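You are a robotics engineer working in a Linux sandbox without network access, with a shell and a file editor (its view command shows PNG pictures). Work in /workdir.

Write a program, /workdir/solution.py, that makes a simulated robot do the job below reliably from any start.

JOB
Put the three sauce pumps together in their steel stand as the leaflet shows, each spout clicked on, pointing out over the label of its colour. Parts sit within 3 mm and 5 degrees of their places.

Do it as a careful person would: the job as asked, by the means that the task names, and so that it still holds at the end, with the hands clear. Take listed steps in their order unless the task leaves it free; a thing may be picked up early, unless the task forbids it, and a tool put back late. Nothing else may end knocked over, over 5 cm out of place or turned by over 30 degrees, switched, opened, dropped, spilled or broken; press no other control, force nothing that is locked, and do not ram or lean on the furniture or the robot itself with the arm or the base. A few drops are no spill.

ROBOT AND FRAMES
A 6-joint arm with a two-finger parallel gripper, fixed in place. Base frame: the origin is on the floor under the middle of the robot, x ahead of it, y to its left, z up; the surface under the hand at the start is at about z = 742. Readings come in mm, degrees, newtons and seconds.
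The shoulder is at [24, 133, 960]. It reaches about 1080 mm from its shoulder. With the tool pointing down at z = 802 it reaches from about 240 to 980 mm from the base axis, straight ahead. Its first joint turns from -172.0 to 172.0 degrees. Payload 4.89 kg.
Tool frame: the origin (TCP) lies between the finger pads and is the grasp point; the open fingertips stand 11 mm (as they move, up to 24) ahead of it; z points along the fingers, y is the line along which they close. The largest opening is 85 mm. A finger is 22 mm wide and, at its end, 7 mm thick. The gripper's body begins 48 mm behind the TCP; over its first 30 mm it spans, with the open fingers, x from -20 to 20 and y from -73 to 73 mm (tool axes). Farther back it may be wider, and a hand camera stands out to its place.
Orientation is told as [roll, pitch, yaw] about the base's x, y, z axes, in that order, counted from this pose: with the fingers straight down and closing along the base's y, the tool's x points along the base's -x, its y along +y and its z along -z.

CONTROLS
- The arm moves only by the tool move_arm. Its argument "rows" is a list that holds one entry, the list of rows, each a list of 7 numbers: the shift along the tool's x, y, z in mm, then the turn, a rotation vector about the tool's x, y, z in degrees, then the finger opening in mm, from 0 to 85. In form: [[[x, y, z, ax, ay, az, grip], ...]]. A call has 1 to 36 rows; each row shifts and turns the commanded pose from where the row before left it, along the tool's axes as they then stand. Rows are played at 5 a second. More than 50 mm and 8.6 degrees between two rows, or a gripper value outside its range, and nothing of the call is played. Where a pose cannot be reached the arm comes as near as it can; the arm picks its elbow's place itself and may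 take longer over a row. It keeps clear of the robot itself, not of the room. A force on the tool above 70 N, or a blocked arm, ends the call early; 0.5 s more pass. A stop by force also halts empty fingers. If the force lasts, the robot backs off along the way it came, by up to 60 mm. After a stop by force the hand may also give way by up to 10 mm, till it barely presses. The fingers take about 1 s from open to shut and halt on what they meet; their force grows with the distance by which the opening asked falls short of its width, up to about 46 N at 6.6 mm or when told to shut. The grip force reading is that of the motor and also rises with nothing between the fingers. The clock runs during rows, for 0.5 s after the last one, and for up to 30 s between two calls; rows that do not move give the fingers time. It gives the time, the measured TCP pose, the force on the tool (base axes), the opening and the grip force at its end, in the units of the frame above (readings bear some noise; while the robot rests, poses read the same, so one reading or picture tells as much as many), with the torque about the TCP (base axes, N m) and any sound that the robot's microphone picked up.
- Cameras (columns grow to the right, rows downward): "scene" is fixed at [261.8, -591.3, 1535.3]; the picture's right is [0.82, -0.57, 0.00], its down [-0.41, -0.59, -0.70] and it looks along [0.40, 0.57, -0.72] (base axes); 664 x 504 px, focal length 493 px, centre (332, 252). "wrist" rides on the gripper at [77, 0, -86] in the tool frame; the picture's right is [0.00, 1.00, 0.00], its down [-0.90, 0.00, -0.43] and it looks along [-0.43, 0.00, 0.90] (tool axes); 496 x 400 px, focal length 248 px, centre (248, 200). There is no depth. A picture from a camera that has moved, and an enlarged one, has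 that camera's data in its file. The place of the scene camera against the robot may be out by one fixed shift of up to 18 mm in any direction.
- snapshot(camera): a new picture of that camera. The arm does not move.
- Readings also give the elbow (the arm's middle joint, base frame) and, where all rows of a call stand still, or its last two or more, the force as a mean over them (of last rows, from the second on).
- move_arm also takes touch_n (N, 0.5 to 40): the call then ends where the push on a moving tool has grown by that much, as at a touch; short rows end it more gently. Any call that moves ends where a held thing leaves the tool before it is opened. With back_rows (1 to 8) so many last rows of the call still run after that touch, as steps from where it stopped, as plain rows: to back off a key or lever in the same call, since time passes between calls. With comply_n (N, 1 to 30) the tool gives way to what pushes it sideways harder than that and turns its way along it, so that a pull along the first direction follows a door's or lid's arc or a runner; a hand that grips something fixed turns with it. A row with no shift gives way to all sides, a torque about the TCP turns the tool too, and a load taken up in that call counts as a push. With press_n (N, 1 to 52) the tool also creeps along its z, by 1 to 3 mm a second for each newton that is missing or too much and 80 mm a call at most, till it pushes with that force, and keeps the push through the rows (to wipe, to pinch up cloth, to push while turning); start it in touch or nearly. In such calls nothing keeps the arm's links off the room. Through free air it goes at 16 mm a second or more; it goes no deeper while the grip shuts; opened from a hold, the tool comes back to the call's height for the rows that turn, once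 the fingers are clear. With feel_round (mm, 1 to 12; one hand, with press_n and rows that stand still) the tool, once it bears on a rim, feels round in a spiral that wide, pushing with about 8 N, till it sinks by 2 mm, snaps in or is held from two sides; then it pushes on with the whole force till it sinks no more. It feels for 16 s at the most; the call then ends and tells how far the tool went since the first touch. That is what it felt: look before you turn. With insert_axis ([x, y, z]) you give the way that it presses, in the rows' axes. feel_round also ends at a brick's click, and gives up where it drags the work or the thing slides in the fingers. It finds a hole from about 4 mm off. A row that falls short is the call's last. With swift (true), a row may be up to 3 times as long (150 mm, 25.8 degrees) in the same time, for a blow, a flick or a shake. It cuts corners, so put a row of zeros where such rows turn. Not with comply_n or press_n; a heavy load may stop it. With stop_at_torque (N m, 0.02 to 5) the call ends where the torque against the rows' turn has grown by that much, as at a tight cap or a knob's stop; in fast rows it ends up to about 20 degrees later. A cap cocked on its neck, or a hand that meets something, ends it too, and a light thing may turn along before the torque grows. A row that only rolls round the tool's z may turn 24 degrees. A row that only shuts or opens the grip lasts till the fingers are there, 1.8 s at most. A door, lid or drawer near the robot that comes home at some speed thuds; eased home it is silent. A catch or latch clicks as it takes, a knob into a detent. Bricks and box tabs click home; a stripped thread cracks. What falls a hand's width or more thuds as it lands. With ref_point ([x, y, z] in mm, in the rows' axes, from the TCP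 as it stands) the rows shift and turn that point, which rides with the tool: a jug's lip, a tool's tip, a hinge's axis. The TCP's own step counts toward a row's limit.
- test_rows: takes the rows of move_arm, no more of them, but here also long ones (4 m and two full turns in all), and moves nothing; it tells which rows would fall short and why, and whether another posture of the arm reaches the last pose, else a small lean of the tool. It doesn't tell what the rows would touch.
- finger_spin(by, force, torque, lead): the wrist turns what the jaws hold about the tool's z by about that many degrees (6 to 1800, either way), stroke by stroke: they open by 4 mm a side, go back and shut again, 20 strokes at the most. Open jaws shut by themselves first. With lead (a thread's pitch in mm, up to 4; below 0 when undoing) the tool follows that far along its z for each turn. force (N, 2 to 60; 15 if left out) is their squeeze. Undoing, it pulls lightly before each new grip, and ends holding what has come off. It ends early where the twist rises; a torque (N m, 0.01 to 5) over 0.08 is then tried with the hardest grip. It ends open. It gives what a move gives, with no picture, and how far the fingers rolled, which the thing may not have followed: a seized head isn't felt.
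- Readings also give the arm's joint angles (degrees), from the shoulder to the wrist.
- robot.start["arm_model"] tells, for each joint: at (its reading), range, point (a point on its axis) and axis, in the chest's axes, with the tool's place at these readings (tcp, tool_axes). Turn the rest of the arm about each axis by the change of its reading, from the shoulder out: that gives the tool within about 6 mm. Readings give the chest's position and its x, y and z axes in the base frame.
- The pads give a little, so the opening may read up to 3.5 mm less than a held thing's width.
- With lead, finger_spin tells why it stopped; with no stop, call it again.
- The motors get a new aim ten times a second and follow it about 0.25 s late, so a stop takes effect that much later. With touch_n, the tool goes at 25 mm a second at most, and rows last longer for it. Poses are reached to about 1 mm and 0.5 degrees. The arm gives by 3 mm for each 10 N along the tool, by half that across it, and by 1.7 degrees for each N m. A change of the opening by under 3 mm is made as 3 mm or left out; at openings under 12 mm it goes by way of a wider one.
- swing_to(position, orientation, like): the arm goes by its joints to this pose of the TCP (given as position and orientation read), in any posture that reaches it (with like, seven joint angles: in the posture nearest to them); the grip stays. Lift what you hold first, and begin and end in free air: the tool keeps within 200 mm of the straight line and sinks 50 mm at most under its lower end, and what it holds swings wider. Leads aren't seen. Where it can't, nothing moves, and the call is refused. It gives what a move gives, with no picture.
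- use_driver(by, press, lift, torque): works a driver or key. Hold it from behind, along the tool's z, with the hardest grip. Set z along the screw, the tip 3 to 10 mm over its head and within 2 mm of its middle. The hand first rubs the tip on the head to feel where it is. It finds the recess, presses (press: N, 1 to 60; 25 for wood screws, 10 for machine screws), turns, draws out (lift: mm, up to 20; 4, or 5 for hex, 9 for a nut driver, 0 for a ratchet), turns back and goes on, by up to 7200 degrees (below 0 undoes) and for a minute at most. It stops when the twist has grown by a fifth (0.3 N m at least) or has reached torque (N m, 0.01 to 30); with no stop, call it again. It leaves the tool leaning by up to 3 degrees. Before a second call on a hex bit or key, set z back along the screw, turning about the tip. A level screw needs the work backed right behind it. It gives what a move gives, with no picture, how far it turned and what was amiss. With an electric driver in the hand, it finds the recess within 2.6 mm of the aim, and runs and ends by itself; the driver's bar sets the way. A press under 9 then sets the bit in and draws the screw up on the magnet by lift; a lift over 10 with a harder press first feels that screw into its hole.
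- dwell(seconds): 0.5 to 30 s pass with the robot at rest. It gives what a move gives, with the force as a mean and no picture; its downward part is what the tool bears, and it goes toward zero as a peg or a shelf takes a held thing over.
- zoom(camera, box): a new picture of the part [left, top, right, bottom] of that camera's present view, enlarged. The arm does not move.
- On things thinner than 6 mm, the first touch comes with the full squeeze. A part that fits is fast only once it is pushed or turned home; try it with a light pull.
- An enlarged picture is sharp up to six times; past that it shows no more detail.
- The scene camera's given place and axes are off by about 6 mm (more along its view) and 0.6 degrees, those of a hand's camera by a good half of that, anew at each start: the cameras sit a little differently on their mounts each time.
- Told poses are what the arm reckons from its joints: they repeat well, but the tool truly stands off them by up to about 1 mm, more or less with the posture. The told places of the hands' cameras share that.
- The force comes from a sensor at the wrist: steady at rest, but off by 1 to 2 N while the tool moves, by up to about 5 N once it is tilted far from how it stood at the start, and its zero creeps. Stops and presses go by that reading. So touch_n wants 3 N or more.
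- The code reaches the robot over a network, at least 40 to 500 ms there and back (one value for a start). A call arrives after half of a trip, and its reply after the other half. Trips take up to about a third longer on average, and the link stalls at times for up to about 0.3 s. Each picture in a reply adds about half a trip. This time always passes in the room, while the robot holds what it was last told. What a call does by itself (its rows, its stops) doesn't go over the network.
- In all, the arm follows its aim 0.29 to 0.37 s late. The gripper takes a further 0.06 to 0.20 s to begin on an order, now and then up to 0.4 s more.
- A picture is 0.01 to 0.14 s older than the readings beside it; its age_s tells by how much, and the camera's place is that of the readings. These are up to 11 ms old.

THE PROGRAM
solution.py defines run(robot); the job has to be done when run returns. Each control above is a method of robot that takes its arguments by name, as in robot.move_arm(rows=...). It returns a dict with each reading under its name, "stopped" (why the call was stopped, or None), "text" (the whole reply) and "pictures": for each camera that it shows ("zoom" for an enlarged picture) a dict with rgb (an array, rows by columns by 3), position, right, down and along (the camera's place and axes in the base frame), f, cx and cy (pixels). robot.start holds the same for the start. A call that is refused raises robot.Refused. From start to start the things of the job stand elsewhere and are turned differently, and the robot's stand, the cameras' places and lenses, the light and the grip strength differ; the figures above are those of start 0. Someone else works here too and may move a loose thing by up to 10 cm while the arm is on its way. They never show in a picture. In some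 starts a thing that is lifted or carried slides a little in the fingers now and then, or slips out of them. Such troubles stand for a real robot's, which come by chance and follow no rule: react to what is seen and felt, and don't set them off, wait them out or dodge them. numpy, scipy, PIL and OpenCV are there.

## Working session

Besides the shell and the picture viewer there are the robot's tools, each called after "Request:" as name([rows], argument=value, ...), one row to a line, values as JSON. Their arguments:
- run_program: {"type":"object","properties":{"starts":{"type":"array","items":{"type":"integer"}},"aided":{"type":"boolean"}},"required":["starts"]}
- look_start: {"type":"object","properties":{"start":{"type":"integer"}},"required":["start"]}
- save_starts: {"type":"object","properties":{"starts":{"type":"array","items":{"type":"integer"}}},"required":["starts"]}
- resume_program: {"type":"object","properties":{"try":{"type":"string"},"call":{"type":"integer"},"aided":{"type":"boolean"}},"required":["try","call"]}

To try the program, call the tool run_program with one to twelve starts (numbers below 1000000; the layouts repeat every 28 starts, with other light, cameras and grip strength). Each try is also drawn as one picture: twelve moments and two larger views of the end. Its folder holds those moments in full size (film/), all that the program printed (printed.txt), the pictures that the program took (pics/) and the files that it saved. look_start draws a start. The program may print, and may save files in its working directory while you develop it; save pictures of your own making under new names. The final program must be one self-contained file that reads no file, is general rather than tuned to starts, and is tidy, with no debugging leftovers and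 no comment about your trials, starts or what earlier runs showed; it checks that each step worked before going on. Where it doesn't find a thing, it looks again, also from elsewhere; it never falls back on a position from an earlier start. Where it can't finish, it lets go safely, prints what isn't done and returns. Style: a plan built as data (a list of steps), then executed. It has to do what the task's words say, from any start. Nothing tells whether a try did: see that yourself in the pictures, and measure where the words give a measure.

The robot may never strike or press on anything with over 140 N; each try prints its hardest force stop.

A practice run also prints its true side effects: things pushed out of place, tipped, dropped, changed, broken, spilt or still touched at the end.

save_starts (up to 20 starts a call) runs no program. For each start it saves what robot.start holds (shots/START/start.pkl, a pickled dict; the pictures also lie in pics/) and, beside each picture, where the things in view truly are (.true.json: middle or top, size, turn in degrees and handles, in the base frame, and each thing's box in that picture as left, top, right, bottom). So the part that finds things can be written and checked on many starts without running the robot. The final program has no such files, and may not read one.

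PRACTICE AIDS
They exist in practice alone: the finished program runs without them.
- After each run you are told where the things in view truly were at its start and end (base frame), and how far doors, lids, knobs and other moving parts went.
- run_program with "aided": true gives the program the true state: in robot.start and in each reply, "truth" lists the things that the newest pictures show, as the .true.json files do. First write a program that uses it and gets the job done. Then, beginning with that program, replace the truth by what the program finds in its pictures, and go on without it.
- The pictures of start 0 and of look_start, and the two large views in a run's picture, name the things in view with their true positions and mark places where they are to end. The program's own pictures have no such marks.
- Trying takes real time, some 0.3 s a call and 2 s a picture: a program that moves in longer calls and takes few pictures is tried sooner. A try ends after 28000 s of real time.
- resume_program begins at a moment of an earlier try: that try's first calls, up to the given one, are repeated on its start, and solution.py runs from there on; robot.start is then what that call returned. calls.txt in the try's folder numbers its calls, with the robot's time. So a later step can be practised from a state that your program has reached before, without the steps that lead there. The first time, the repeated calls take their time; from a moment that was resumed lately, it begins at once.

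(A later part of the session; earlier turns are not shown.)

```bash
cd /workdir && cat src/c_vision.py
```

```text
# ---------------------------------------------------------------- seeing

class Picture:
    """A picture, its camera (off its told place by mount), and what of the hand was in front of it."""

    def __init__(self, data, mount=pose(), white=1.0, hand=None):
        self.told = pose(*data["position"])
        axes = np.array([data["right"], data["down"], data["along"]], float).T
        self.told[:3, :3] = Rotation.from_matrix(axes).as_matrix()
        self.T = self.told @ mount
        self.f, self.middle = data["f"], np.array([data["cx"], data["cy"]]) - 0.5
        self.white, self.hand = white, hand
        self.rgb = np.asarray(data["rgb"], np.float32)
        self.size = np.array(self.rgb.shape[1::-1])
        self.smooth = cv2.GaussianBlur(self.rgb, (0, 0), 0.8)
        self.slopes = [cv2.Sobel(self.smooth, cv2.CV_32F, dx, 1 - dx, scale=0.125) for dx in (1, 0)]
        strength = norm(np.dstack(self.slopes), axis=2)
        self.noise = max(0.35, float(np.percentile(strength[self.smooth.max(2) < 245], 30)))

    def local(self, points):
        return (points - self.T[:3, 3]) @ self.T[:3, :3]

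    def pixels(self, points):
        q = self.local(points)
        return self.middle + self.f * q[..., :2] / np.maximum(q[..., 2:], 1.0)

    def sees(self, points, others=()):
        """Which points lie in the picture, hidden neither by the hand nor by other bodies."""
        uv = self.pixels(points)
        seen = ((uv > 3) & (uv < self.size - 4)).all(1)
        eye = self.T[:3, 3]
        for shape, T in [*others, *([self.hand] if self.hand else [])]:
            rays, to_body = unit(points - eye), apply(T, shape.centre) - eye
            near = seen & (norm(np.cross(rays, to_body), axis=1) < shape.radius)
            if near.any():
                back = inv(T)
                seen[near] = ~shape.hides(apply(back, points[near]), apply(back, eye))
        return seen

    def colours(self, points, others=()):
        """The colours at those of the points that show."""
        uv = np.round(self.pixels(points[self.sees(points, others)])).astype(int)
        return self.smooth[uv[:, 1], uv[:, 0]] / self.white

    def share(self, shape, T, others=()):
        """How much of a body's outline the picture ought to show."""
        return self.sees(apply(T, shape.seen_from(apply(inv(T), self.T[:3, 3]))[0]), others).mean()

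    def edge_field(self, corner, shape, cell):
        """Edge directions (as doubled angles) on a level grid laid from a pose, and its coverage."""
        step = cell / 2
        x, y = np.meshgrid(*((np.arange(2 * n) - 0.5) * step for n in shape[::-1]))
        points = apply(corner, np.dstack([x, y, 0 * x]))
        uv = self.pixels(points).astype(np.float32)
        stride = step * self.f / max(self.T[2, 3] - corner[2, 3], 30)
        source = cv2.GaussianBlur(self.smooth, (0, 0), 0.4 * stride) if stride > 1.5 else self.smooth
        flat = cv2.remap(source, uv, None, cv2.INTER_LINEAR, borderMode=cv2.BORDER_REPLICATE)
        gx, gy = (cv2.Sobel(flat, cv2.CV_32F, dx, 1 - dx, scale=0.125) for dx in (1, 0))
        xx, yy, xy = (np.einsum("ijk,ijk->ij", a, b) for a, b in ((gx, gx), (gy, gy), (gx, gy)))
        floor = (2.5 * self.noise * min(stride, 1.0)) ** 2
        weight = 1 / (0.6 * (xx + yy) + 0.6 * cv2.GaussianBlur(xx + yy, (0, 0), 3) + floor)
        directions = np.dstack([(xx - yy) * weight, 2 * xy * weight])
        coarse = points[4::8, 4::8]
        covered = self.sees(coarse.reshape(-1, 3)).reshape(coarse.shape[:2]).astype(np.float32)
        covered = cv2.resize(cv2.erode(covered, np.ones((2, 2))), shape[::-1])
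        return cv2.resize(directions, shape[::-1], interpolation=cv2.INTER_AREA), covered

    def misfit(self, points, directions, reach):
        """Match model edge points to picture edges up to about reach (mm) away.

        Gives each point's offset in mm, its edge strength (0 to 1), and the direction
        in space in which moving the point makes the offset grow.
        """
        uv, q = self.pixels(points), self.local(points)
        along = unit(self.pixels(points + 0.1 * directions) - uv)
        across = np.c_[-along[:, 1], along[:, 0]]
        scale = self.f / q[:, 2]
        width = np.maximum(reach * scale, 1.2)
        steps = np.arange(-np.ceil(1.6 * width.max()) - 1, np.ceil(1.6 * width.max()) + 1.5)
        line = uv[:, None] + across[:, None] * steps[:, None]
        gx, gy = (sum(cv2.remap(g, (line + k * along[:, None]).astype(np.float32), None, cv2.INTER_CUBIC,
                                borderMode=cv2.BORDER_REPLICATE) for k in (-1.5, 0, 1.5)) / 3
                  for g in self.slopes)
        normal, tangent = (norm(gx * d[:, 0, None, None] + gy * d[:, 1, None, None], axis=2)
                           for d in (across, along))
        a, b, c = normal[:, :-2], normal[:, 1:-1], normal[:, 2:]
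        offset = steps[1:-1] + 0.5 * (a - c) / np.minimum(a - 2 * b + c, -1e-6)
        clear = np.maximum(b - 1.5 * tangent[:, 1:-1], 0) * ((b >= a) & (b >= c)) / self.noise
        best = np.argmax(np.sqrt(clear) * np.exp(-0.5 * (offset / width[:, None]) ** 2), 1)
        row = np.arange(len(points))
        strength = np.clip((clear[row, best] - 1.0) / 2.0, 0, 1)
        outward = np.c_[across, -(across * q[:, :2]).sum(1) / q[:, 2]] @ self.T[:3, :3].T
        return np.where(strength > 0, -offset[row, best] / scale, 0), strength, outward, scale


def matches(picture, shape, T, others, reach):
    """Weighted edge matches of a shape in a picture, or None where it is out of view."""
    points, directions = shape.seen_from(apply(inv(T), picture.T[:3, 3]))
    points, directions = apply(T, points), directions @ T[:3, :3].T
    seen = picture.sees(points, others)
    if seen.sum() < 12:
        return None
    points = points[seen]
    offset, strength, outward, scale = picture.misfit(points, directions[seen], reach)
    blur = 0.15 + 0.4 / scale
    weight = strength / (1 + (offset / (0.4 * reach + blur)) ** 2) ** 2 / blur ** 2 / 8
    support = strength / (1 + (offset / (1.6 * blur)) ** 4)
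    return points, offset, outward, weight, support


def leverage(frame, points, outward):
    """How the offsets change with a small twist given in a frame."""
    arm, push = apply(inv(frame), points), outward @ frame[:3, :3]
    return np.c_[push, np.radians(np.cross(arm, push))]


def fit(shape, T, pictures, slack, others=(), frame=None, reach=(3, 2, 1.2, 0.7, 0.5)):
    """Fit a shape's edges to pictures; gives its pose and the share of its edges that show.

    slack is how far it may be expected to shift along and turn about the axes of frame.
    """
    frame = pose(*apply(T, shape.centre)) if frame is None else frame
    stiffness, v, support = 1 / np.square(slack), np.zeros(6), []
    for r in (*reach, reach[-1]):
        now = nudged(T, frame, v)
        H, g, support = np.diag(stiffness), stiffness * v, []
        for picture in pictures:
            found = matches(picture, shape, now, others, r)
            if found:
                points, offset, outward, weight, shown = found
                J = leverage(frame @ pose(*v[:3]), points, outward)
                H, g = H + J.T @ (J * weight[:, None]), g + J.T @ (offset * weight)
                support.append(shown)
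        v -= np.linalg.solve(H, g)
    support = np.concatenate(support) if support else np.zeros(1)
    return nudged(T, frame, v), support.sum() / (len(support) + 10)


def best_fit(shape, T, pictures, slack, others, frame, reach=(3, 2, 1.2, 0.7, 0.5)):
    """Like fit, but it starts anew a few steps aside along each free axis, as long as that helps."""
    steps = [k * step for step in np.diag([3.5, 3.5, 3.5, 5, 5, 4.5])[np.array(slack) >= 2]
             for k in both_ways(1, 2)]
    best = fit(shape, T, pictures, slack, others, frame, reach)
    for _ in range(3):
        other = max((fit(shape, nudged(best[0], frame, step), pictures, slack, others, frame, reach)
                     for step in steps), key=lambda f: f[1])
        if other[1] < best[1] + 0.03:
            break
        best = other
    return best


@lru_cache(maxsize=None)
def stencil(kind, rest, yaw, cell):
    """What edge_field gives round a thing that rests so, turned by yaw."""
    T = kind.resting(rest, yaw)
    points, directions = kind.shape.seen_from(apply(inv(T), [0.01, 0.02, 5000]))
    points, directions = apply(T, points), directions @ T[:3, :3].T
    half = int(kind.shape.radius / cell) + 3
    image = np.zeros((2 * half + 1, 2 * half + 1, 2 * len(rest.levels)), np.float32)
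    angle = 2 * np.arctan2(directions[:, 0], -directions[:, 1])
    u, v = np.round(points[:, :2] / cell + half).astype(int).T
    count = 0
    for k, level in enumerate(rest.levels):
        near = (abs(points[:, 2] - level) < 4.5) & (abs(directions[:, 2]) < 0.4)
        np.add.at(image, (v[near], u[near], 2 * k), np.cos(angle[near]))
        np.add.at(image, (v[near], u[near], 2 * k + 1), np.sin(angle[near]))
        count += near.sum()
    return cv2.GaussianBlur(image, (0, 0), 0.6) / np.float32(count)


def spot(kind, rest, pictures, area, reach, cell=2.0):
    """Poses of a thing resting so, likeliest first, up to reach (x, y) from the pose area."""
    half = int(kind.shape.radius / cell) + 3
    nx, ny = (int(r / cell) for r in reach)
    shape, layers = (2 * (ny + half) + 1, 2 * (nx + half) + 1), []
    for level in rest.levels:
        corner = area @ pose(-(nx + half) * cell, -(ny + half) * cell, level)
        fields = [p.edge_field(corner, shape, cell) for p in pictures]
        cover = np.maximum(sum(c for _, c in fields), 1.0 + 0.5 * (len(pictures) > 2))
        layers.append(sum(f * c[..., None] for f, c in fields) / cover[..., None])
    layers = np.dstack(layers).astype(np.float32)
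    turns = int(np.radians(rest.period) * kind.shape.radius / cell / 2.2) + 1
    best, best_yaw = -1.0, 0.0
    for yaw in np.arange(turns) * rest.period / turns:
        score = cv2.matchTemplate(layers, stencil(kind, rest, yaw, cell), cv2.TM_CCORR)
        best, best_yaw = np.maximum(best, score), np.where(score > best, yaw, best_yaw)
    while best.max() > 0.05:
        v, u = np.unravel_index(np.argmax(best), best.shape)
        yield area @ kind.resting(rest, best_yaw[v, u], (u - nx) * cell, (v - ny) * cell)
        cv2.circle(best, (int(u), int(v)), int(10 / cell), -1.0, -1)


def find_mat(pictures, cell=8.0):
    """The pose of the blue mat, or None."""
    x, y = np.meshgrid(np.arange(-300, 1500, cell), np.arange(-1300, 1300, cell))
    points = np.dstack([x, y, np.full_like(x, TABLE_Z)])
    votes, views = 0.0, 0.0
    for p in pictures:
        tint = np.log((p.smooth[..., 2] + 4) / (p.smooth[..., 0] + 4))
        blue = (tint > np.percentile(tint, 30) + 0.27) & (p.smooth[..., 2] < 1.3 * np.percentile(p.smooth, 70))
        uv = p.pixels(points).astype(np.float32)
        votes = votes + cv2.remap(np.float32(blue), uv, None, cv2.INTER_LINEAR)
        views = views + cv2.remap(np.ones(blue.shape, np.float32), uv, None, cv2.INTER_LINEAR)
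    blue = np.float32(np.minimum(2 * votes / np.maximum(views, 1), 1) * (np.hypot(x, y) < 1150))
    near = np.dstack([*np.meshgrid(*[np.arange(-60, 61) * cell] * 2), np.full((121, 121), -0.5)])
    found = []
    for yaw in np.arange(-90, 90, 2.0):
        gap = MAT.shape.gap(apply(pose(yaw=-yaw), near.reshape(-1, 3))).reshape(121, 121)
        match = cv2.filter2D(blue, -1, np.float32(2.0 * (gap < 0) - (gap < 50)))
        _, score, _, (u, v) = cv2.minMaxLoc(match)
        found.append((score / (gap < 0).sum(), x[v, u], y[v, u], yaw))
    share, x, y, yaw = max(found)
    if share < 0.25:
        return None
    T = pose(x, y, TABLE_Z, yaw=heading([x, y]) + wrap(yaw - heading([x, y]), 180))
    return fit(MAT.shape, T, pictures, [15, 15, 0.5, 0.1, 0.1, 2], reach=(10, 7, 5, 3, 2))[0]


def find_leaflet(pictures, mat):
    """The leaflet stands somewhere along the mat's far edge."""
    fits = [fit(LEAFLET.shape, mat @ pose(174, y), pictures, [0.1, 30, 0.1, 0.01, 0.01, 0.05],
                reach=(16, 10, 6, 4)) for y in range(-120, 61, 30)]
    return max(fits, key=lambda f: f[1])[0]


def calibrate(pictures, stand):
    """Fit the stand and the wrist camera's mounting error together; gives both, and the fit's score."""
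    stiffness = 1 / np.square([3, 3, 5, 0.5, 0.5, 0.5, 10, 10, 0.03, 0.5, 0.5, 3])
    frame = pose(*stand[:2, 3], TABLE_Z + 50, yaw=heading(stand[:, 0]))

    def refine(v, reaches):
        for reach in reaches:
            H, g, support = np.diag(stiffness), stiffness * v, [np.zeros(10)]
            now = frame @ twist(v[6:]) @ pose(z=-50)
            for picture in pictures:
                picture.T = picture.told @ twist(v[:6])
                found = matches(picture, STAND.shape, now, (), reach)
                if found:
                    points, offset, outward, weight, shown = found
                    J = np.c_[-leverage(picture.T, points, outward), leverage(frame, points, outward)]
                    H, g = H + J.T @ (J * weight[:, None]), g + J.T @ (offset * weight)
                    support.append(shown)
            v = v - np.linalg.solve(H, g)
        return v, np.concatenate(support).mean()

    rough = [refine(np.r_[0, 0, depth, 0, 0, 0, x, y, 0, 0, 0, 0], (6, 4, 3, 2, 2))
             for depth, x, y in itertools.product((0, -8, 8), (0, -8, 8), (0, -6, 6, -12, 12))]
    v, score = refine(max(rough, key=lambda r: r[1])[0], (2, 1.2, 0.8, 0.5, 0.5, 0.5))
    return twist(v[:6]), frame @ twist(v[6:]) @ pose(z=-50), score


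def white_point(pictures):
    """The colour cast of a camera: most of what is bright on the bench is grey or white."""
    colours = np.vstack([p.smooth[::4, ::4].reshape(-1, 3) for p in pictures])
    colours = colours[colours.max(1) < 245]
    colours = colours[colours.sum(1) >= np.percentile(colours.sum(1), 55)]
    return np.median(colours / colours.mean(1, keepdims=True), axis=0)


def painted(kind, T, pictures, others=()):
    """The name of the colour that a thing shows; None where that rules out its kind."""
    if not kind.paint:
        return ""
    colours = np.vstack([p.colours(apply(T, kind.paint), others) for p in pictures])
    if len(colours) == 0:
        return None
    red, green, blue = np.median(colours, axis=0)
    if kind is LID:
        return "" if max(red, green, blue) < 110 and blue < 1.3 * red + 6 else None
    if red < 1.15 * blue + 4:
        return None
    hue = 60 * (green - blue) / (red - blue)
    return min(HUES, key=lambda name: abs(HUES[name] - hue))


def read_labels(pictures, stand):
    """The stand's pose with its labels toward -y, and their colours by bay; or None."""
    def facing(view):
        return -unit(apply(inv(view[1]), view[0].T[:3, 3]) - [0, -66, 25])[1]

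    patch = np.array(list(itertools.product(range(-28, 29, 7), [-66.5], (15, 20, 30, 35))))
    views = sorted(itertools.product(pictures, (stand, stand @ pose(yaw=180))), key=facing, reverse=True)
    for picture, T in (view for view in views if facing(view) > 0.2):
        samples = [picture.colours(apply(T, patch + [x, 0, 0])) for x in BAYS]
        if min(map(len, samples)) >= 10:
            red, green, blue = np.array([np.median(s, axis=0) for s in samples]).T + 5
            reddest, yellowest = np.argmax(red / green), np.argmax(green / blue)
            if reddest != yellowest and min((red / green)[reddest], (green / blue)[yellowest]) > 1.45:
                return T, [{reddest: "red", yellowest: "yellow"}.get(bay, "brown") for bay in range(3)]
    return None
```

```bash
cd /workdir && cat src/d_arm.py src/e_bench.py
```

```text
# ---------------------------------------------------------------- the arm

DOWN = pose(pitch=180)
CAMERA = pose(77, 0, -86) @ pose(pitch=-25.5) @ pose(yaw=90)
SHOULDER = np.array([60.0, 0.0, 960.0])
UPPER_ARM, FOREARM, SIDESTEP, WRIST, FLANGE = 425.0, 392.0, 134.0, 100.0, 242.0
ROOMY = 20.0
GIVE = 0.3


@dataclass
class Posture:
    bearing: float
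    roll: float
    span: float
    links: np.ndarray


def posture(T):
    """How the arm stands for a tool pose, or None where it can't."""
    centre = T[:3, 3] - FLANGE * T[:3, 2]
    radius = norm((centre - SHOULDER)[:2])
    if radius < 225 or T[2, 2] > -0.3:
        return None
    bearing = heading(centre - SHOULDER) - np.degrees(np.arcsin(SIDESTEP / radius))
    left = pose(yaw=bearing)[:3, 1]
    outward = unit(np.cross(T[:3, 2], left))
    wrist = centre - WRIST * outward - SIDESTEP * left
    span, roll = norm(wrist - SHOULDER), heading([-outward @ T[:3, 0], outward @ T[:3, 1]])
    if not 150 < span < UPPER_ARM + FOREARM - 6 or abs(roll) > 168:
        return None
    ahead = (wrist - SHOULDER) / span
    along = (span ** 2 + UPPER_ARM ** 2 - FOREARM ** 2) / (2 * span)
    elbow = SHOULDER + along * ahead + np.sqrt(UPPER_ARM ** 2 - along ** 2) * np.cross(ahead, left)
    corner = wrist + SIDESTEP * left
    links = np.vstack([np.linspace(elbow, wrist, 6), wrist - 20 * left, (wrist + corner) / 2, corner, centre])
    return Posture(bearing, roll, span, links)


def clearance(movers, obstacles, limit=ROOMY):
    """The least distance between two groups of bodies, up to limit."""
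    for (a, Ta), (b, Tb) in itertools.product(movers, obstacles):
        relative = inv(Tb) @ Ta
        if b.nearest(apply(relative, [a.centre]), a.radius + limit) < a.radius + limit:
            limit = b.nearest(apply(relative, a.hull), limit)
            limit = a.nearest(apply(inv(relative), b.hull), limit)
    return limit


def room_for(T, opening, obstacles, load=None):
    """The clearance of arm, hand and load at a tool pose; below 0 where the arm can't be."""
    arm = posture(T)
    if arm is None:
        return -100.0
    movers = [(hand_shape(opening), T)] + ([(load[0], T @ load[1])] if load else [])
    least = min(shape.nearest(apply(inv(at), arm.links), 65 + ROOMY) for shape, at in obstacles) - 65
    return clearance(movers, obstacles, least)


def between(A, B, step, turn=8.0):
    """Poses along the straight way from A to B, turning the way round that the wrist allows."""
    yaw_a, yaw_b = heading(A[:, 1]), heading(B[:, 1])
    a, b = posture(A), posture(B)
    expected = (b.bearing - b.roll) - (a.bearing - a.roll) if a and b else 0.0
    swing = expected + wrap(yaw_b - yaw_a - expected)
    lean = untwist(inv(A) @ pose(yaw=-swing) @ B)[3:]
    n = int(max(norm(B[:3, 3] - A[:3, 3]) / step, (abs(swing) + norm(lean)) / turn)) + 1
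    poses = []
    for s in np.arange(1, n + 1) / n:
        poses.append(pose(yaw=s * swing) @ A @ twist(np.r_[0, 0, 0, s * lean]))
        poses[-1][:3, 3] = (1 - s) * A[:3, 3] + s * B[:3, 3]
    return poses


def overhead(T, z, inward):
    """T lifted to the height z, and drawn toward the base by inward or as far as reach demands."""
    toward = unit((SHOULDER - T[:3, 3]) * [1, 1, 0])
    for d in range(inward, inward + 300, 15):
        lifted = pose(*(d * toward + (z - T[2, 3]) * UP)) @ T
        if posture(lifted):
            break
    return lifted


def route(start, goal, opening, obstacles, load=None):
    """Waypoints of a clear way to goal, or None."""
    @lru_cache(maxsize=None)
    def room(key):
        return room_for(np.frombuffer(key).reshape(4, 4), opening, obstacles, load)

    def clear(A, B, need):
        return all(room(T.tobytes()) >= need for T in between(A, B, 15.0 if need < ROOMY - 2 else 30.0))

    at_start, at_goal = room(start.tobytes()) - 1, room(goal.tobytes()) - 1
    if at_goal < 0:
        return None
    far = norm(goal[:3, 3] - start[:3, 3]) > 60
    if clear(start, goal, max(min(at_start, at_goal), (ROOMY - 1) * far)):
        return [goal]
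    for rise, inward in sorted(itertools.product(range(0, 330, 30), (0, 70, 160)), key=sum):
        z = max(start[2, 3], goal[2, 3]) + rise
        a, b = overhead(start, z, inward), overhead(goal, z, inward)
        if (min(room(a.tobytes()), room(b.tobytes())) >= ROOMY - 1 and clear(a, b, ROOMY - 1)
                and clear(start, a, min(at_start, 4)) and clear(b, goal, min(at_goal, 4))):
            return [a, b, goal]
    return None


def looking_at(point, distance, yaw, slant):
    """The tool pose from which the wrist camera looks at a point, slant degrees off the plumb."""
    return pose(*point, yaw=yaw) @ pose(pitch=-slant) @ DOWN @ pose(z=-distance, yaw=90) @ inv(CAMERA)


class Arm:
    """The robot's controls, by poses. held is the part in the fingers, hold how it lies there."""

    def __init__(self, robot):
        self.robot, self.grip, self.heard = robot, 85, ""
        self.mount, self.white = pose(), 1.0
        self.held, self.hold, self.tare = None, None, 0.0
        self.note(robot.start)

    @property
    def in_hand(self):
        return self.T @ self.hold.H

    @property
    def push(self):
        """How hard the hand presses down."""
        return self.force[2] - self.tare

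    def call(self, control, **arguments):
        try:
            return getattr(self.robot, control)(**arguments)
        except self.robot.Refused as refusal:
            raise Trouble(f"{control} was refused: {refusal}") from refusal

    def note(self, reply):
        self.T = pose(*reply["position"], *reply["orientation"]) @ DOWN
        self.opening, self.force = reply["opening"], np.array(reply["ft_force"])
        self.stopped = reply["stopped"]
        self.heard += "".join(line for line in reply["text"].splitlines() if line.startswith("heard"))

    def play(self, rows, **options):
        for first in range(0, len(rows), 36):
            before = self.T
            batch = [[*map(float, row), float(self.grip)] for row in rows[first:first + 36]]
            self.note(self.call("move_arm", rows=[batch], **options))
            if self.held:
                self.check_hold(before)
            if self.stopped:
                return False
        return True

    def check_hold(self, before):
        """Where the held part has gone, note it as lost under the last stretch of the way."""
        shut = self.hold.grip.width > 6 and self.opening < self.grip + 1.5
        if shut or "left the tool" in (self.stopped or ""):
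            back = (before - self.T)[:2, 3]
            x, y = self.in_hand[:2, 3] + back * min(0.5, 100 / (norm(back) + 1))
            part, self.held = self.held, None
            part.T, part.lost = raised(part.kind.resting(part.kind.rests[0], 0, x, y), TABLE_Z), True
            raise Trouble(f"the {part.name} slipped out of the fingers")

    def move(self, *waypoints, step=45.0, **options):
        """Go through the waypoints; tells whether the arm got there without being stopped."""
        poses = [self.T]
        for goal in waypoints:
            poses += between(poses[-1], goal, step)
        poses += [poses[-1]] * 2
        return self.play([untwist(inv(a) @ b) for a, b in zip(poses, poses[1:])], **options)

    def ease(self):
        """Take the weight of the arm off what it presses on."""
        if self.push > 4:
            self.move(raised(self.T, GIVE * self.push))

    def fingers(self, opening):
        self.grip = int(np.clip(opening, 0, 85))
        self.play([np.zeros(6)])

    def picture(self, points=None):
        """A wrist picture; enlarged round points, if they are given."""
        if points is None:
            data = self.call("snapshot", camera="wrist")["pictures"]["wrist"]
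        else:
            lens = self.robot.start["pictures"]["wrist"]
            size = np.array(lens["rgb"].shape[1::-1])
            seen = apply(inv(self.T @ CAMERA), points)
            uv = size / 2 + lens["f"] * seen[:, :2] / seen[:, 2:]
            half = size / 2 * np.clip(((np.ptp(uv, axis=0) + 24) / size).max(), 0.4, 1)
            middle = np.clip((uv.min(0) + uv.max(0)) / 2, half, size - half)
            window = [int(round(n)) for n in (*(middle - half), *(middle + half))]
            data = self.call("zoom", camera="wrist", box=window)["pictures"]["zoom"]
        return Picture(data, self.mount, self.white, (hand_shape(round(self.opening)), self.T))

    def scene(self):
        return Picture(self.call("snapshot", camera="scene")["pictures"]["scene"])


# ---------------------------------------------------------------- the bench

TABLE = Shape([box(-1500, 1500, -1500, 1500, -50, 0, shows=False)], mesh=3000), pose(z=TABLE_Z)
CLUTTER = Shape([box(-420, 370, -560, 550, 0, 115, shows=False)], mesh=50)
FAINT, LIKELY, SURE = 0.2, 0.33, 0.4
PERCHES = (14, 30, 50, 100)
DRAINED = {BARREL: -31, PLUNGER: 31}


def level(T):
    """The pose on the table under T, turned as T is."""
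    return pose(*T[:2, 3], TABLE_Z, yaw=heading(T[:, 0]))


def apart(A, B, kind):
    """How far two poses of a thing differ, in mm and degrees, up to its symmetry."""
    D = inv(A) @ B
    spin = abs(wrap(heading(D[:, 0]), kind.period)) if kind.period else 0.0
    return norm(apply(D, kind.shape.centre) - kind.shape.centre), max(tilt(D), spin)


def best_first(things):
    """Fits in the order of their scores; one that is askew has to be clearly better."""
    return sorted(things, key=lambda t: 0.06 * t.askew - t.score)


class Bench:
    """What stands where, and the looking that keeps it up to date."""

    def __init__(self, arm):
        self.arm, self.mat, self.fixed, self.labels = arm, None, [], []
        self.stand, self.drainer = Thing(STAND), Thing(DRAINER)
        self.loose = [Thing(kind, colour=colour if kind is SPOUT else "") for kind in STACK for colour in HUES]
        self.stacks = [[] for _ in BAYS]
        self.overview, self.sweeps = [], itertools.cycle([(0, 400), (45, 350), (-60, 380)])

    @property
    def things(self):
        return [self.stand, self.drainer, *self.loose, *sum(self.stacks, [])]

    def bodies(self, *without):
        """Everything that is known to stand about, but for some things and the held part."""
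        return self.fixed + [t.body for t in self.things if t.T is not None and t not in (*without, self.arm.held)]

    def travel(self, goal):
        """Go to a tool pose by a clear way; tells whether there is one."""
        arm = self.arm
        load = (arm.held.kind.shape, arm.hold.H) if arm.held else None
        way = route(arm.T, goal, round(arm.opening), [TABLE, *self.bodies()], load)
        if way and not arm.move(*way):
            raise Trouble("the arm was stopped on its way")
        return bool(way)

    def view(self, point, distance, yaw=None, slants=(10, 25, 40, 55)):
        """A list with the wrist picture of a point, from the first place that the arm can get to."""
        yaw = heading(point) - 12 if yaw is None else yaw
        for farther, aside, slant in itertools.product((0, 60, 120), (0, 30, -30), slants):
            T = looking_at(point, distance + farther, yaw + aside, slant)
            if room_for(T, round(self.arm.opening), self.bodies()) >= ROOMY - 1 and self.travel(T):
                return [self.arm.picture()]
        return []

    def views(self, point, distance):
        """Pictures from three sides in which a point shows well clear of the fingers."""
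        return [picture for yaw in heading(point) + np.array([-12, 58, -82])
                for picture in self.view(point + apply(pose(yaw=yaw), [0.2 * distance, 0, 0]), distance, yaw,
                                         (30, 15, 42, 55))]

    def sweep(self):
        """Pictures of the whole bench, each time from other places."""
        shift, distance = next(self.sweeps)
        spots = [(-150, y) for y in (-300, -80, 140, 340)] + [(130, y) for y in (350, 140, -100, -330)]
        return [picture for x, y in spots
                for picture in self.view(apply(self.mat, [x + shift, y + shift, 0]), distance)]

    def find_room(self):
        """Find the mat, and with it the walls. All on the bench counts as an obstacle for now."""
        arm, pictures = self.arm, [self.arm.scene()]
        for turn in (-30, 60, -30):
            self.mat = find_mat(pictures)
            if self.mat is not None:
                self.fixed = [(ROOM, self.mat), *[(LEAFLET.shape, self.mat @ pose(174, y)) for y in (-160, 100)],
                              (CLUTTER, self.mat)]
                return
            arm.move(pose(z=30, yaw=turn) @ arm.T, touch_n=10)
            pictures += [arm.scene(), arm.picture()]
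        raise Trouble("the mat isn't to be seen")

    def find_stand(self):
        """Find the stand and read its labels; the wrist camera is calibrated on it."""
        self.stand.lost, self.overview = True, self.sweep()
        mat = find_mat(self.overview)
        self.mat = self.mat if mat is None else level(mat)
        self.fixed = [(ROOM, self.mat), (LEAFLET.shape, find_leaflet(self.overview, self.mat)), (CLUTTER, self.mat)]
        self.discover([STAND], self.overview, least=FAINT)
        if self.stand.lost:
            raise Trouble("the stand isn't to be seen")
        close = []
        for turn, slants in ((90, (38, 28)), (180, (12, 25)), (270, (38, 28)), (0, (12, 25))):
            close += self.view(self.stand.centre, 290, heading(self.stand.T[:, 0]) + turn, slants)
        mount, T, score = calibrate(close, self.stand.T)
        print("   stand", round(self.stand.score, 2), round(score, 2), len(close), np.round(untwist(mount), 1))
        if len(close) < 2 or score < 0.58:
            raise Trouble("the stand isn't to be made out")
        self.arm.white = white_point(self.overview)
        self.overview += close
        for picture in self.overview:
            picture.T, picture.white = picture.told @ mount, self.arm.white
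        labels = read_labels(self.overview, T)
        if not labels:
            raise Trouble("the labels can't be read")
        self.arm.mount, (self.stand.T, self.labels) = mount, labels

    def find_parts(self):
        """Find the loose parts; from then on the arm may come down among them."""
        for again in (False, True, True):
            if any(t.lost for t in self.things):
                pictures = self.sweep() if again else self.overview
                self.discover([DRAINER], pictures)
                self.discover(STACK, pictures)
                print("   parts", [(t.name, round(float(t.score), 2)) for t in self.things])
        self.fixed = self.fixed[:2]

    def examine(self, thing, T, pictures, askew=False, fitter=fit):
        """A thing of this one's kind as it fits the pictures near the pose T."""
        others = self.bodies(thing, *[t for t in self.things if t.lost or t.kind is DRAINER])
        frame = pose(*apply(T, thing.kind.shape.centre * [1, 1, askew or tilt(T) > 45]))
        slack = [4, 4, 6, 8, 8, 8] if askew else [4, 4, 0.15, 0.5, 0.5, 6]
        T, score = fitter(thing.kind.shape, T, pictures, slack, others, frame,
                          reach=(4, 3, 2, 1.2, 0.8) if self.labels else (6, 4, 3))
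        return Thing(thing.kind, T, score, painted(thing.kind, T, pictures, others), askew=askew)

    def vacant(self, kind, T):
        """Whether such a thing can be there, on this bench and in no other thing's place."""
        centre = apply(T, kind.shape.centre)
        there = apply(inv(self.mat), centre)[:2]
        bodies = self.fixed[:2] + [t.body for t in self.things if not t.lost and kind is not STAND]
        return ((there > BENCH_LOW) & (there < BENCH_HIGH)).all() and all(
            shape.gap(apply(inv(at), [centre]))[0] > 4 for shape, at in bodies)

    def area(self, near, reach):
        """The middle and the half sizes of the table round a point, or of the whole bench."""
        if near is None:
            return self.mat @ pose(*(BENCH_LOW + BENCH_HIGH) / 2), (BENCH_HIGH - BENCH_LOW) / 2
        return pose(*near[:2], TABLE_Z), (reach, reach)

    def guesses(self, kind, rests, pictures, area, reach, count):
        """Likely poses of a thing in the drainer, or resting in one of these ways on an area."""
        if kind in DRAINED and not self.drainer.lost:
            holes = [self.drainer.T @ pose(DRAINED[kind], y, 4) for y in (-62, 0, 62)]
            yield from (T for T in holes if self.vacant(kind, T))
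        for rest in rests:
            spots = itertools.islice(spot(kind, rest, pictures, area, reach, 2.0 + 2 * (kind is STAND)), 150)
            for T in itertools.islice((T for T in spots if self.vacant(kind, T)
                                       and painted(kind, T, pictures) is not None), count):
                yield T
                if rest.period == 360 and kind is not SPOUT:
                    yield nudged(T, pose(*apply(T, kind.shape.centre)), [0, 0, 0, 0, 0, 180])

    def flat_fits(self, thing, rests, pictures, near, reach):
        """Fits of a thing that rests on the table; those that lie on their side get a second look."""
        found = [self.examine(thing, T, pictures)
                 for T in self.guesses(thing.kind, rests, pictures, *self.area(near, reach), 6)]
        lying = best_first(t for t in found if abs(tilt(t.T) - 90) < 45 and t.score > FAINT / 2)
        return found + [self.examine(thing, t.T, pictures, fitter=best_fit) for t in lying[:4]]

    def discover(self, kinds, pictures, near=None, least=LIKELY):
        """Look in pictures for lost things of these kinds that rest as usual, near a point or anywhere."""
        lost = [t for t in self.things if t.lost and t.kind in kinds]
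        found = [new for kind, thing in {t.kind: t for t in lost}.items()
                 for new in self.flat_fits(thing, [r for r in kind.rests if r.usual], pictures, near, 140)]
        for new in best_first(found):
            like = [t for t in lost if t.lost and t.kind is new.kind and t.colour == new.colour]
            if like and new.score > least and self.vacant(new.kind, new.T):
                thing = min(like, key=lambda t: 1e3 if t.T is None else norm(t.centre - new.centre))
                self.put(thing, new.T)
                thing.score, thing.askew = new.score, False

    def sightings(self, thing, pictures, near, reach):
        """Fits of a thing that may lie anyhow, also on top of others or leaning on them; the best first."""
        kind, (area, size) = thing.kind, self.area(near, reach)
        found = self.flat_fits(thing, kind.rests, pictures, near, reach)
        if kind in STACK and max((t.score for t in found), default=0) < 0.7:
            found += [self.examine(thing, T, pictures, True) for height in PERCHES
                      for T in self.guesses(kind, kind.rests, pictures, raised(area, height), size, 2)]
            found += [self.examine(thing, nudged(t.T, pose(*t.centre), [0, 0, 8, *lean, 0]), pictures, True)
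                      for t in best_first(found)[:3] for lean in itertools.product((-18, 0, 18), repeat=2)]
            found += [self.examine(thing, t.T, pictures, True, best_fit) for t in best_first(found)[:2]]
        return best_first(t for t in found if t.colour == thing.colour and self.vacant(kind, t.T))

    def search(self, thing, pictures, near=None):
        """Look in pictures for a lost thing that may lie anyhow; the likeliest places are checked from close by."""
        checked = []
        for guess in self.sightings(thing, pictures, near, 220):
            if len(checked) < 3 and guess.score > FAINT and all(norm(guess.centre - c) > 50 for c in checked):
                checked.append(guess.centre)
                close = self.views(guess.centre, 130 + 1.5 * thing.kind.shape.radius)
                for new in self.sightings(thing, close, guess.centre, 40)[:1] if close else ():
                    print("SEARCH", thing.name, np.round(guess.centre), round(guess.score, 2), np.round(new.centre), round(tilt(new.T)), round(new.score, 2), new.askew)
                    if new.score > SURE:
                        self.put(thing, new.T)
                        thing.askew = new.askew
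                        return

    def put(self, thing, T):
        """Note a thing's new pose; what is in the stand goes along with it."""
        if thing is self.stand and self.labels:
            T = min(T, T @ pose(yaw=180), key=lambda A: -A[:, 0] @ thing.T[:, 0])
            for part in sum(self.stacks, []):
                part.T = T @ inv(thing.T) @ part.T
        thing.T, thing.lost = T, False

    def refresh(self, picture, *without):
        """Check the things that a picture shows well; gives those that are gone from it."""
        gone = []
        for thing in [self.stand, self.drainer, *self.loose]:
            if thing.lost or thing in without or norm(thing.centre - picture.T[:3, 3]) > 380:
                continue
            if picture.share(*thing.body, self.bodies(thing, self.drainer)) > 0.7:
                new = self.examine(thing, thing.T, [picture], thing.askew)
                if new.score < FAINT:
                    new = self.examine(thing, thing.T, [picture], thing.askew, best_fit)
                if new.score < FAINT:
                    print("GONE", thing.name, round(new.score, 2))
                    thing.lost = True
                    gone.append(thing)
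                elif new.score > SURE and (thing is not self.stand or apart(thing.T, new.T, STAND)[0] > 2):
                    self.put(thing, new.T)
        return gone

    def find_near(self, thing, pictures=()):
        """Look for a lost thing round its last place: in the pictures at hand, then from three sides."""
        near = np.r_[thing.centre[:2], TABLE_Z + 30]
        if pictures:
            self.discover([thing.kind], pictures, near, SURE)
        if thing.lost:
            pictures = self.views(near, 340)
            if pictures:
                self.search(thing, pictures, near)

    def find(self, thing):
        """Look for a lost thing round its last place, and then all over the bench."""
        if thing.T is not None:
            self.find_near(thing)
        for _ in range(2):
            if thing.lost:
                self.search(thing, self.sweep())
        if thing.lost:
            raise Trouble(f"a {thing.name} isn't to be seen")
```

```bash
cd /workdir && cat src/f_grips.py src/h_plan.py
```

```text
# ---------------------------------------------------------------- choosing grips

STAND_OFF, LIFT, HOVER = 70.0, 35.0, 22.0
REGRIP = 500.0


@dataclass(eq=False)
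class Hold:
    """How a part lies in the fingers: H is its pose in the tool's frame."""
    H: np.ndarray
    grip: Grip
    cost: float

    @property
    def open(self):
        return round(self.grip.width + 14)


@dataclass(eq=False)
class Place:
    """Where a part lies or is to be put, the thing that bears it, and how deep it goes in."""
    T: np.ndarray
    support: Thing = None
    entry: float = 0.0
    cost: float = 0.0


@lru_cache(maxsize=None)
def holds(kind):
    """The ways of holding a part, up to its symmetry."""
    found = []
    for grip in kind.grips:
        tip = fingertip(grip.width)
        for turn, lean in itertools.product(grip.turns, grip.leans):
            tool = grip.at @ pose(yaw=turn) @ pose(pitch=-lean) @ DOWN @ pose(z=grip.depth - tip)
            tool = raised(tool, max(0, grip.floor - apply(tool, [[11, 0, tip], [-11, 0, tip]])[:, 2].min()))
            hold = Hold(inv(tool), grip, grip.cost + grip.seats * abs(lean) * (0.6 if lean > 0 else 0.9))
            if clearance([(hand_shape(hold.open), tool)], [(kind.walls or kind.shape, pose())]) > 0.5:
                found.append(hold)
    return found


def alike(kind, T):
    """The poses in which a part lies just as at T."""
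    return [T @ pose(yaw=yaw) for yaw in range(0, 360, int(kind.period) or 15)]


def turned_like(kind, T, model):
    """The pose in which a part lies just as at T, turned as nearly as can be like model."""
    spin = heading((inv(T) @ model)[:, 0])
    return T @ pose(yaw=spin - (wrap(spin, kind.period) if kind.period else 0))


def strain(tool):
    """How awkward a tool pose is for the arm."""
    arm = posture(tool)
    if arm is None or abs(arm.roll) > 162:
        return np.inf
    return 0.08 * abs(arm.roll) + max(0, arm.span - 785) + 0.3 * tilt(tool @ DOWN) + 100 * abs(tool[2, 1])


def access(tool, opening, rise, obstacles, beneath):
    """The cost of taking the hand to a tool pose, and from there back or up by rise."""
    poses = [tool, tool @ pose(z=-STAND_OFF), tool @ pose(z=-STAND_OFF / 2), raised(tool, rise)]
    cost, room = max(map(strain, poses)), ROOMY
    if cost == np.inf or clearance([(hand_shape(opening), tool)], beneath) < 1:
        return np.inf
    for T in poses:
        room = min(room, room_for(T, opening, obstacles))
        if room < 2:
            return np.inf
    return cost + 0.25 * (ROOMY - room) ** 2


def cheapest(options, rough, exact):
    """The least exact cost and its option, trying the options in the order of a lower bound."""
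    best, choice = np.inf, None
    for bound, option in sorted(((rough(o), o) for o in options), key=lambda pair: pair[0]):
        if bound >= best - 3:
            break
        cost = exact(option)
        if cost < best:
            best, choice = cost, option
    return best, choice


class Transfer:
    """The ways of taking a part from where it lies to a goal."""

    def __init__(self, bench, part, goal):
        self.bench, self.part, self.kind, self.goal = bench, part, part.kind, goal
        seated = norm((part.T - goal.T)[:2, 3]) < 10
        self.here = Place(part.T, goal.support, goal.entry) if seated else Place(part.T)

    def cost(self, place, hold, T):
        """The cost of having the hand on the part while that has the pose T at a place."""
        beneath = [TABLE] + ([place.support.body] if place.support else [])
        return access(T @ inv(hold.H), hold.open, max(LIFT, place.entry + HOVER),
                      self.bench.bodies(self.part, place.support), beneath)

    def at(self, place, hold):
        """The least cost of having the hand on the part at a place, and the part's pose then."""
        return cheapest(alike(self.kind, place.T), lambda T: strain(T @ inv(hold.H)),
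                        lambda T: self.cost(place, hold, T))

    def direct(self):
        """The cost and the hold of the best single move to the goal."""
        def rough(hold):
            return hold.cost + sum(min(strain(T @ inv(hold.H)) for T in alike(self.kind, place.T))
                                   for place in (self.here, self.goal))

        def exact(hold):
            taking = self.at(self.here, hold)[0]
            return taking if taking == np.inf else hold.cost + taking + self.at(self.goal, hold)[0]

        return cheapest([hold for hold in holds(self.kind) if hold.grip.seats], rough, exact)

    def stopovers(self):
        """For each of a few free spots on the table, the ways in which the part can be set down there."""
        points = apply(self.bench.mat, list(itertools.product(range(-330, 121, 30), range(-350, 421, 35), [8])))
        room = np.min([shape.gap(apply(inv(T), points)) for shape, T in self.bench.bodies(self.part)], axis=0)
        reach = norm((points - SHOULDER)[:, :2], axis=1)
        rank = 4 * np.minimum(room, 150) - 2 * np.maximum(abs(reach - 560) - 120, 0)
        rank -= 0.2 * norm(points - self.part.centre, axis=1)
        spots = []
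        for k in np.argsort(-rank):
            if room[k] > self.kind.shape.radius + 10 and all(norm(points[k] - p) > 80 for p in spots):
                spots.append(points[k])
        return [[Place(raised(self.kind.resting(rest, yaw, x, y), TABLE_Z), cost=REGRIP + rest.cost)
                 for rest in self.kind.rests for yaw in range(0, int(rest.period) or 1, 30)]
                for x, y, _ in spots[:4]]

    def first_move(self):
        """The hold and the place of the next move: to the goal, or to where the part can be regripped."""
        hold = self.direct()[1]
        if hold:
            return hold, self.goal
        options = holds(self.kind)
        gripping = np.array([hold.cost for hold in options])
        taking = gripping + [self.at(self.here, hold)[0] for hold in options]
        seating = np.array([self.at(self.goal, hold)[0] if hold.grip.seats else np.inf for hold in options])
        for stops in self.stopovers() if taking.min() < np.inf else ():
            there, onward = np.array([[self.at(stop, hold)[0] for hold in options] for stop in stops]), seating
            for _ in range(3):
                from_stop = (there + gripping + onward).min(1) + [stop.cost for stop in stops]
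                onward = np.minimum(seating, (there + from_stop[:, None]).min(0))
            total = taking + there + from_stop[:, None]
            if total.min() < np.inf:
                s, h = np.unravel_index(np.argmin(total), total.shape)
                return options[h], stops[s]
        return None, None


# ---------------------------------------------------------------- the plan

@dataclass
class Step:
    """What is to be done, and the action that does it and checks it.

    Stages are taken in their order; the order within a stage is free.
    """
    stage: str
    what: str
    action: Callable
    arguments: tuple = ()


def make_plan(worker):
    bench, bays = worker.bench, range(len(BAYS))
    return [Step("room", "find the bench", bench.find_room),
            Step("stand", "find the stand and read its labels", bench.find_stand),
            Step("parts", "find the parts", bench.find_parts),
            *(Step(kind.name, f"fit the {kind.name} of pump {bay + 1}", worker.fit_part, (kind, bay))
              for kind in STACK for bay in bays),
            *(Step("check", f"look over pump {bay + 1}", worker.fit_part, (SPOUT, bay)) for bay in bays)]


def carry_out(step, worker):
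    """Try a step a few times, each time from an empty hand; tells whether it got done."""
    for _ in range(3):
        try:
            step.action(*step.arguments)
            return True
        except Trouble as trouble:
            print(f"Trouble ({step.what}): {trouble}.")
            worker.recover()
    return False


def execute(plan, worker):
    """Work through a plan, coming back once to what failed in a stage; gives the steps left undone."""
    left = list(plan)
    for _, stage in itertools.groupby(plan, key=lambda step: step.stage):
        steps = list(stage)
        for step in steps * 2:
            if step in left and carry_out(step, worker):
                left.remove(step)
        if any(step in left for step in steps):
            break
    return left


def run(robot):
    worker = Worker(robot)
    left = execute(make_plan(worker), worker)
    left += execute([Step("end", "take the hand away", worker.withdraw)], worker)
    print("Not done: " + "; ".join(step.what for step in left) + "." if left else "All three pumps are together.")
```

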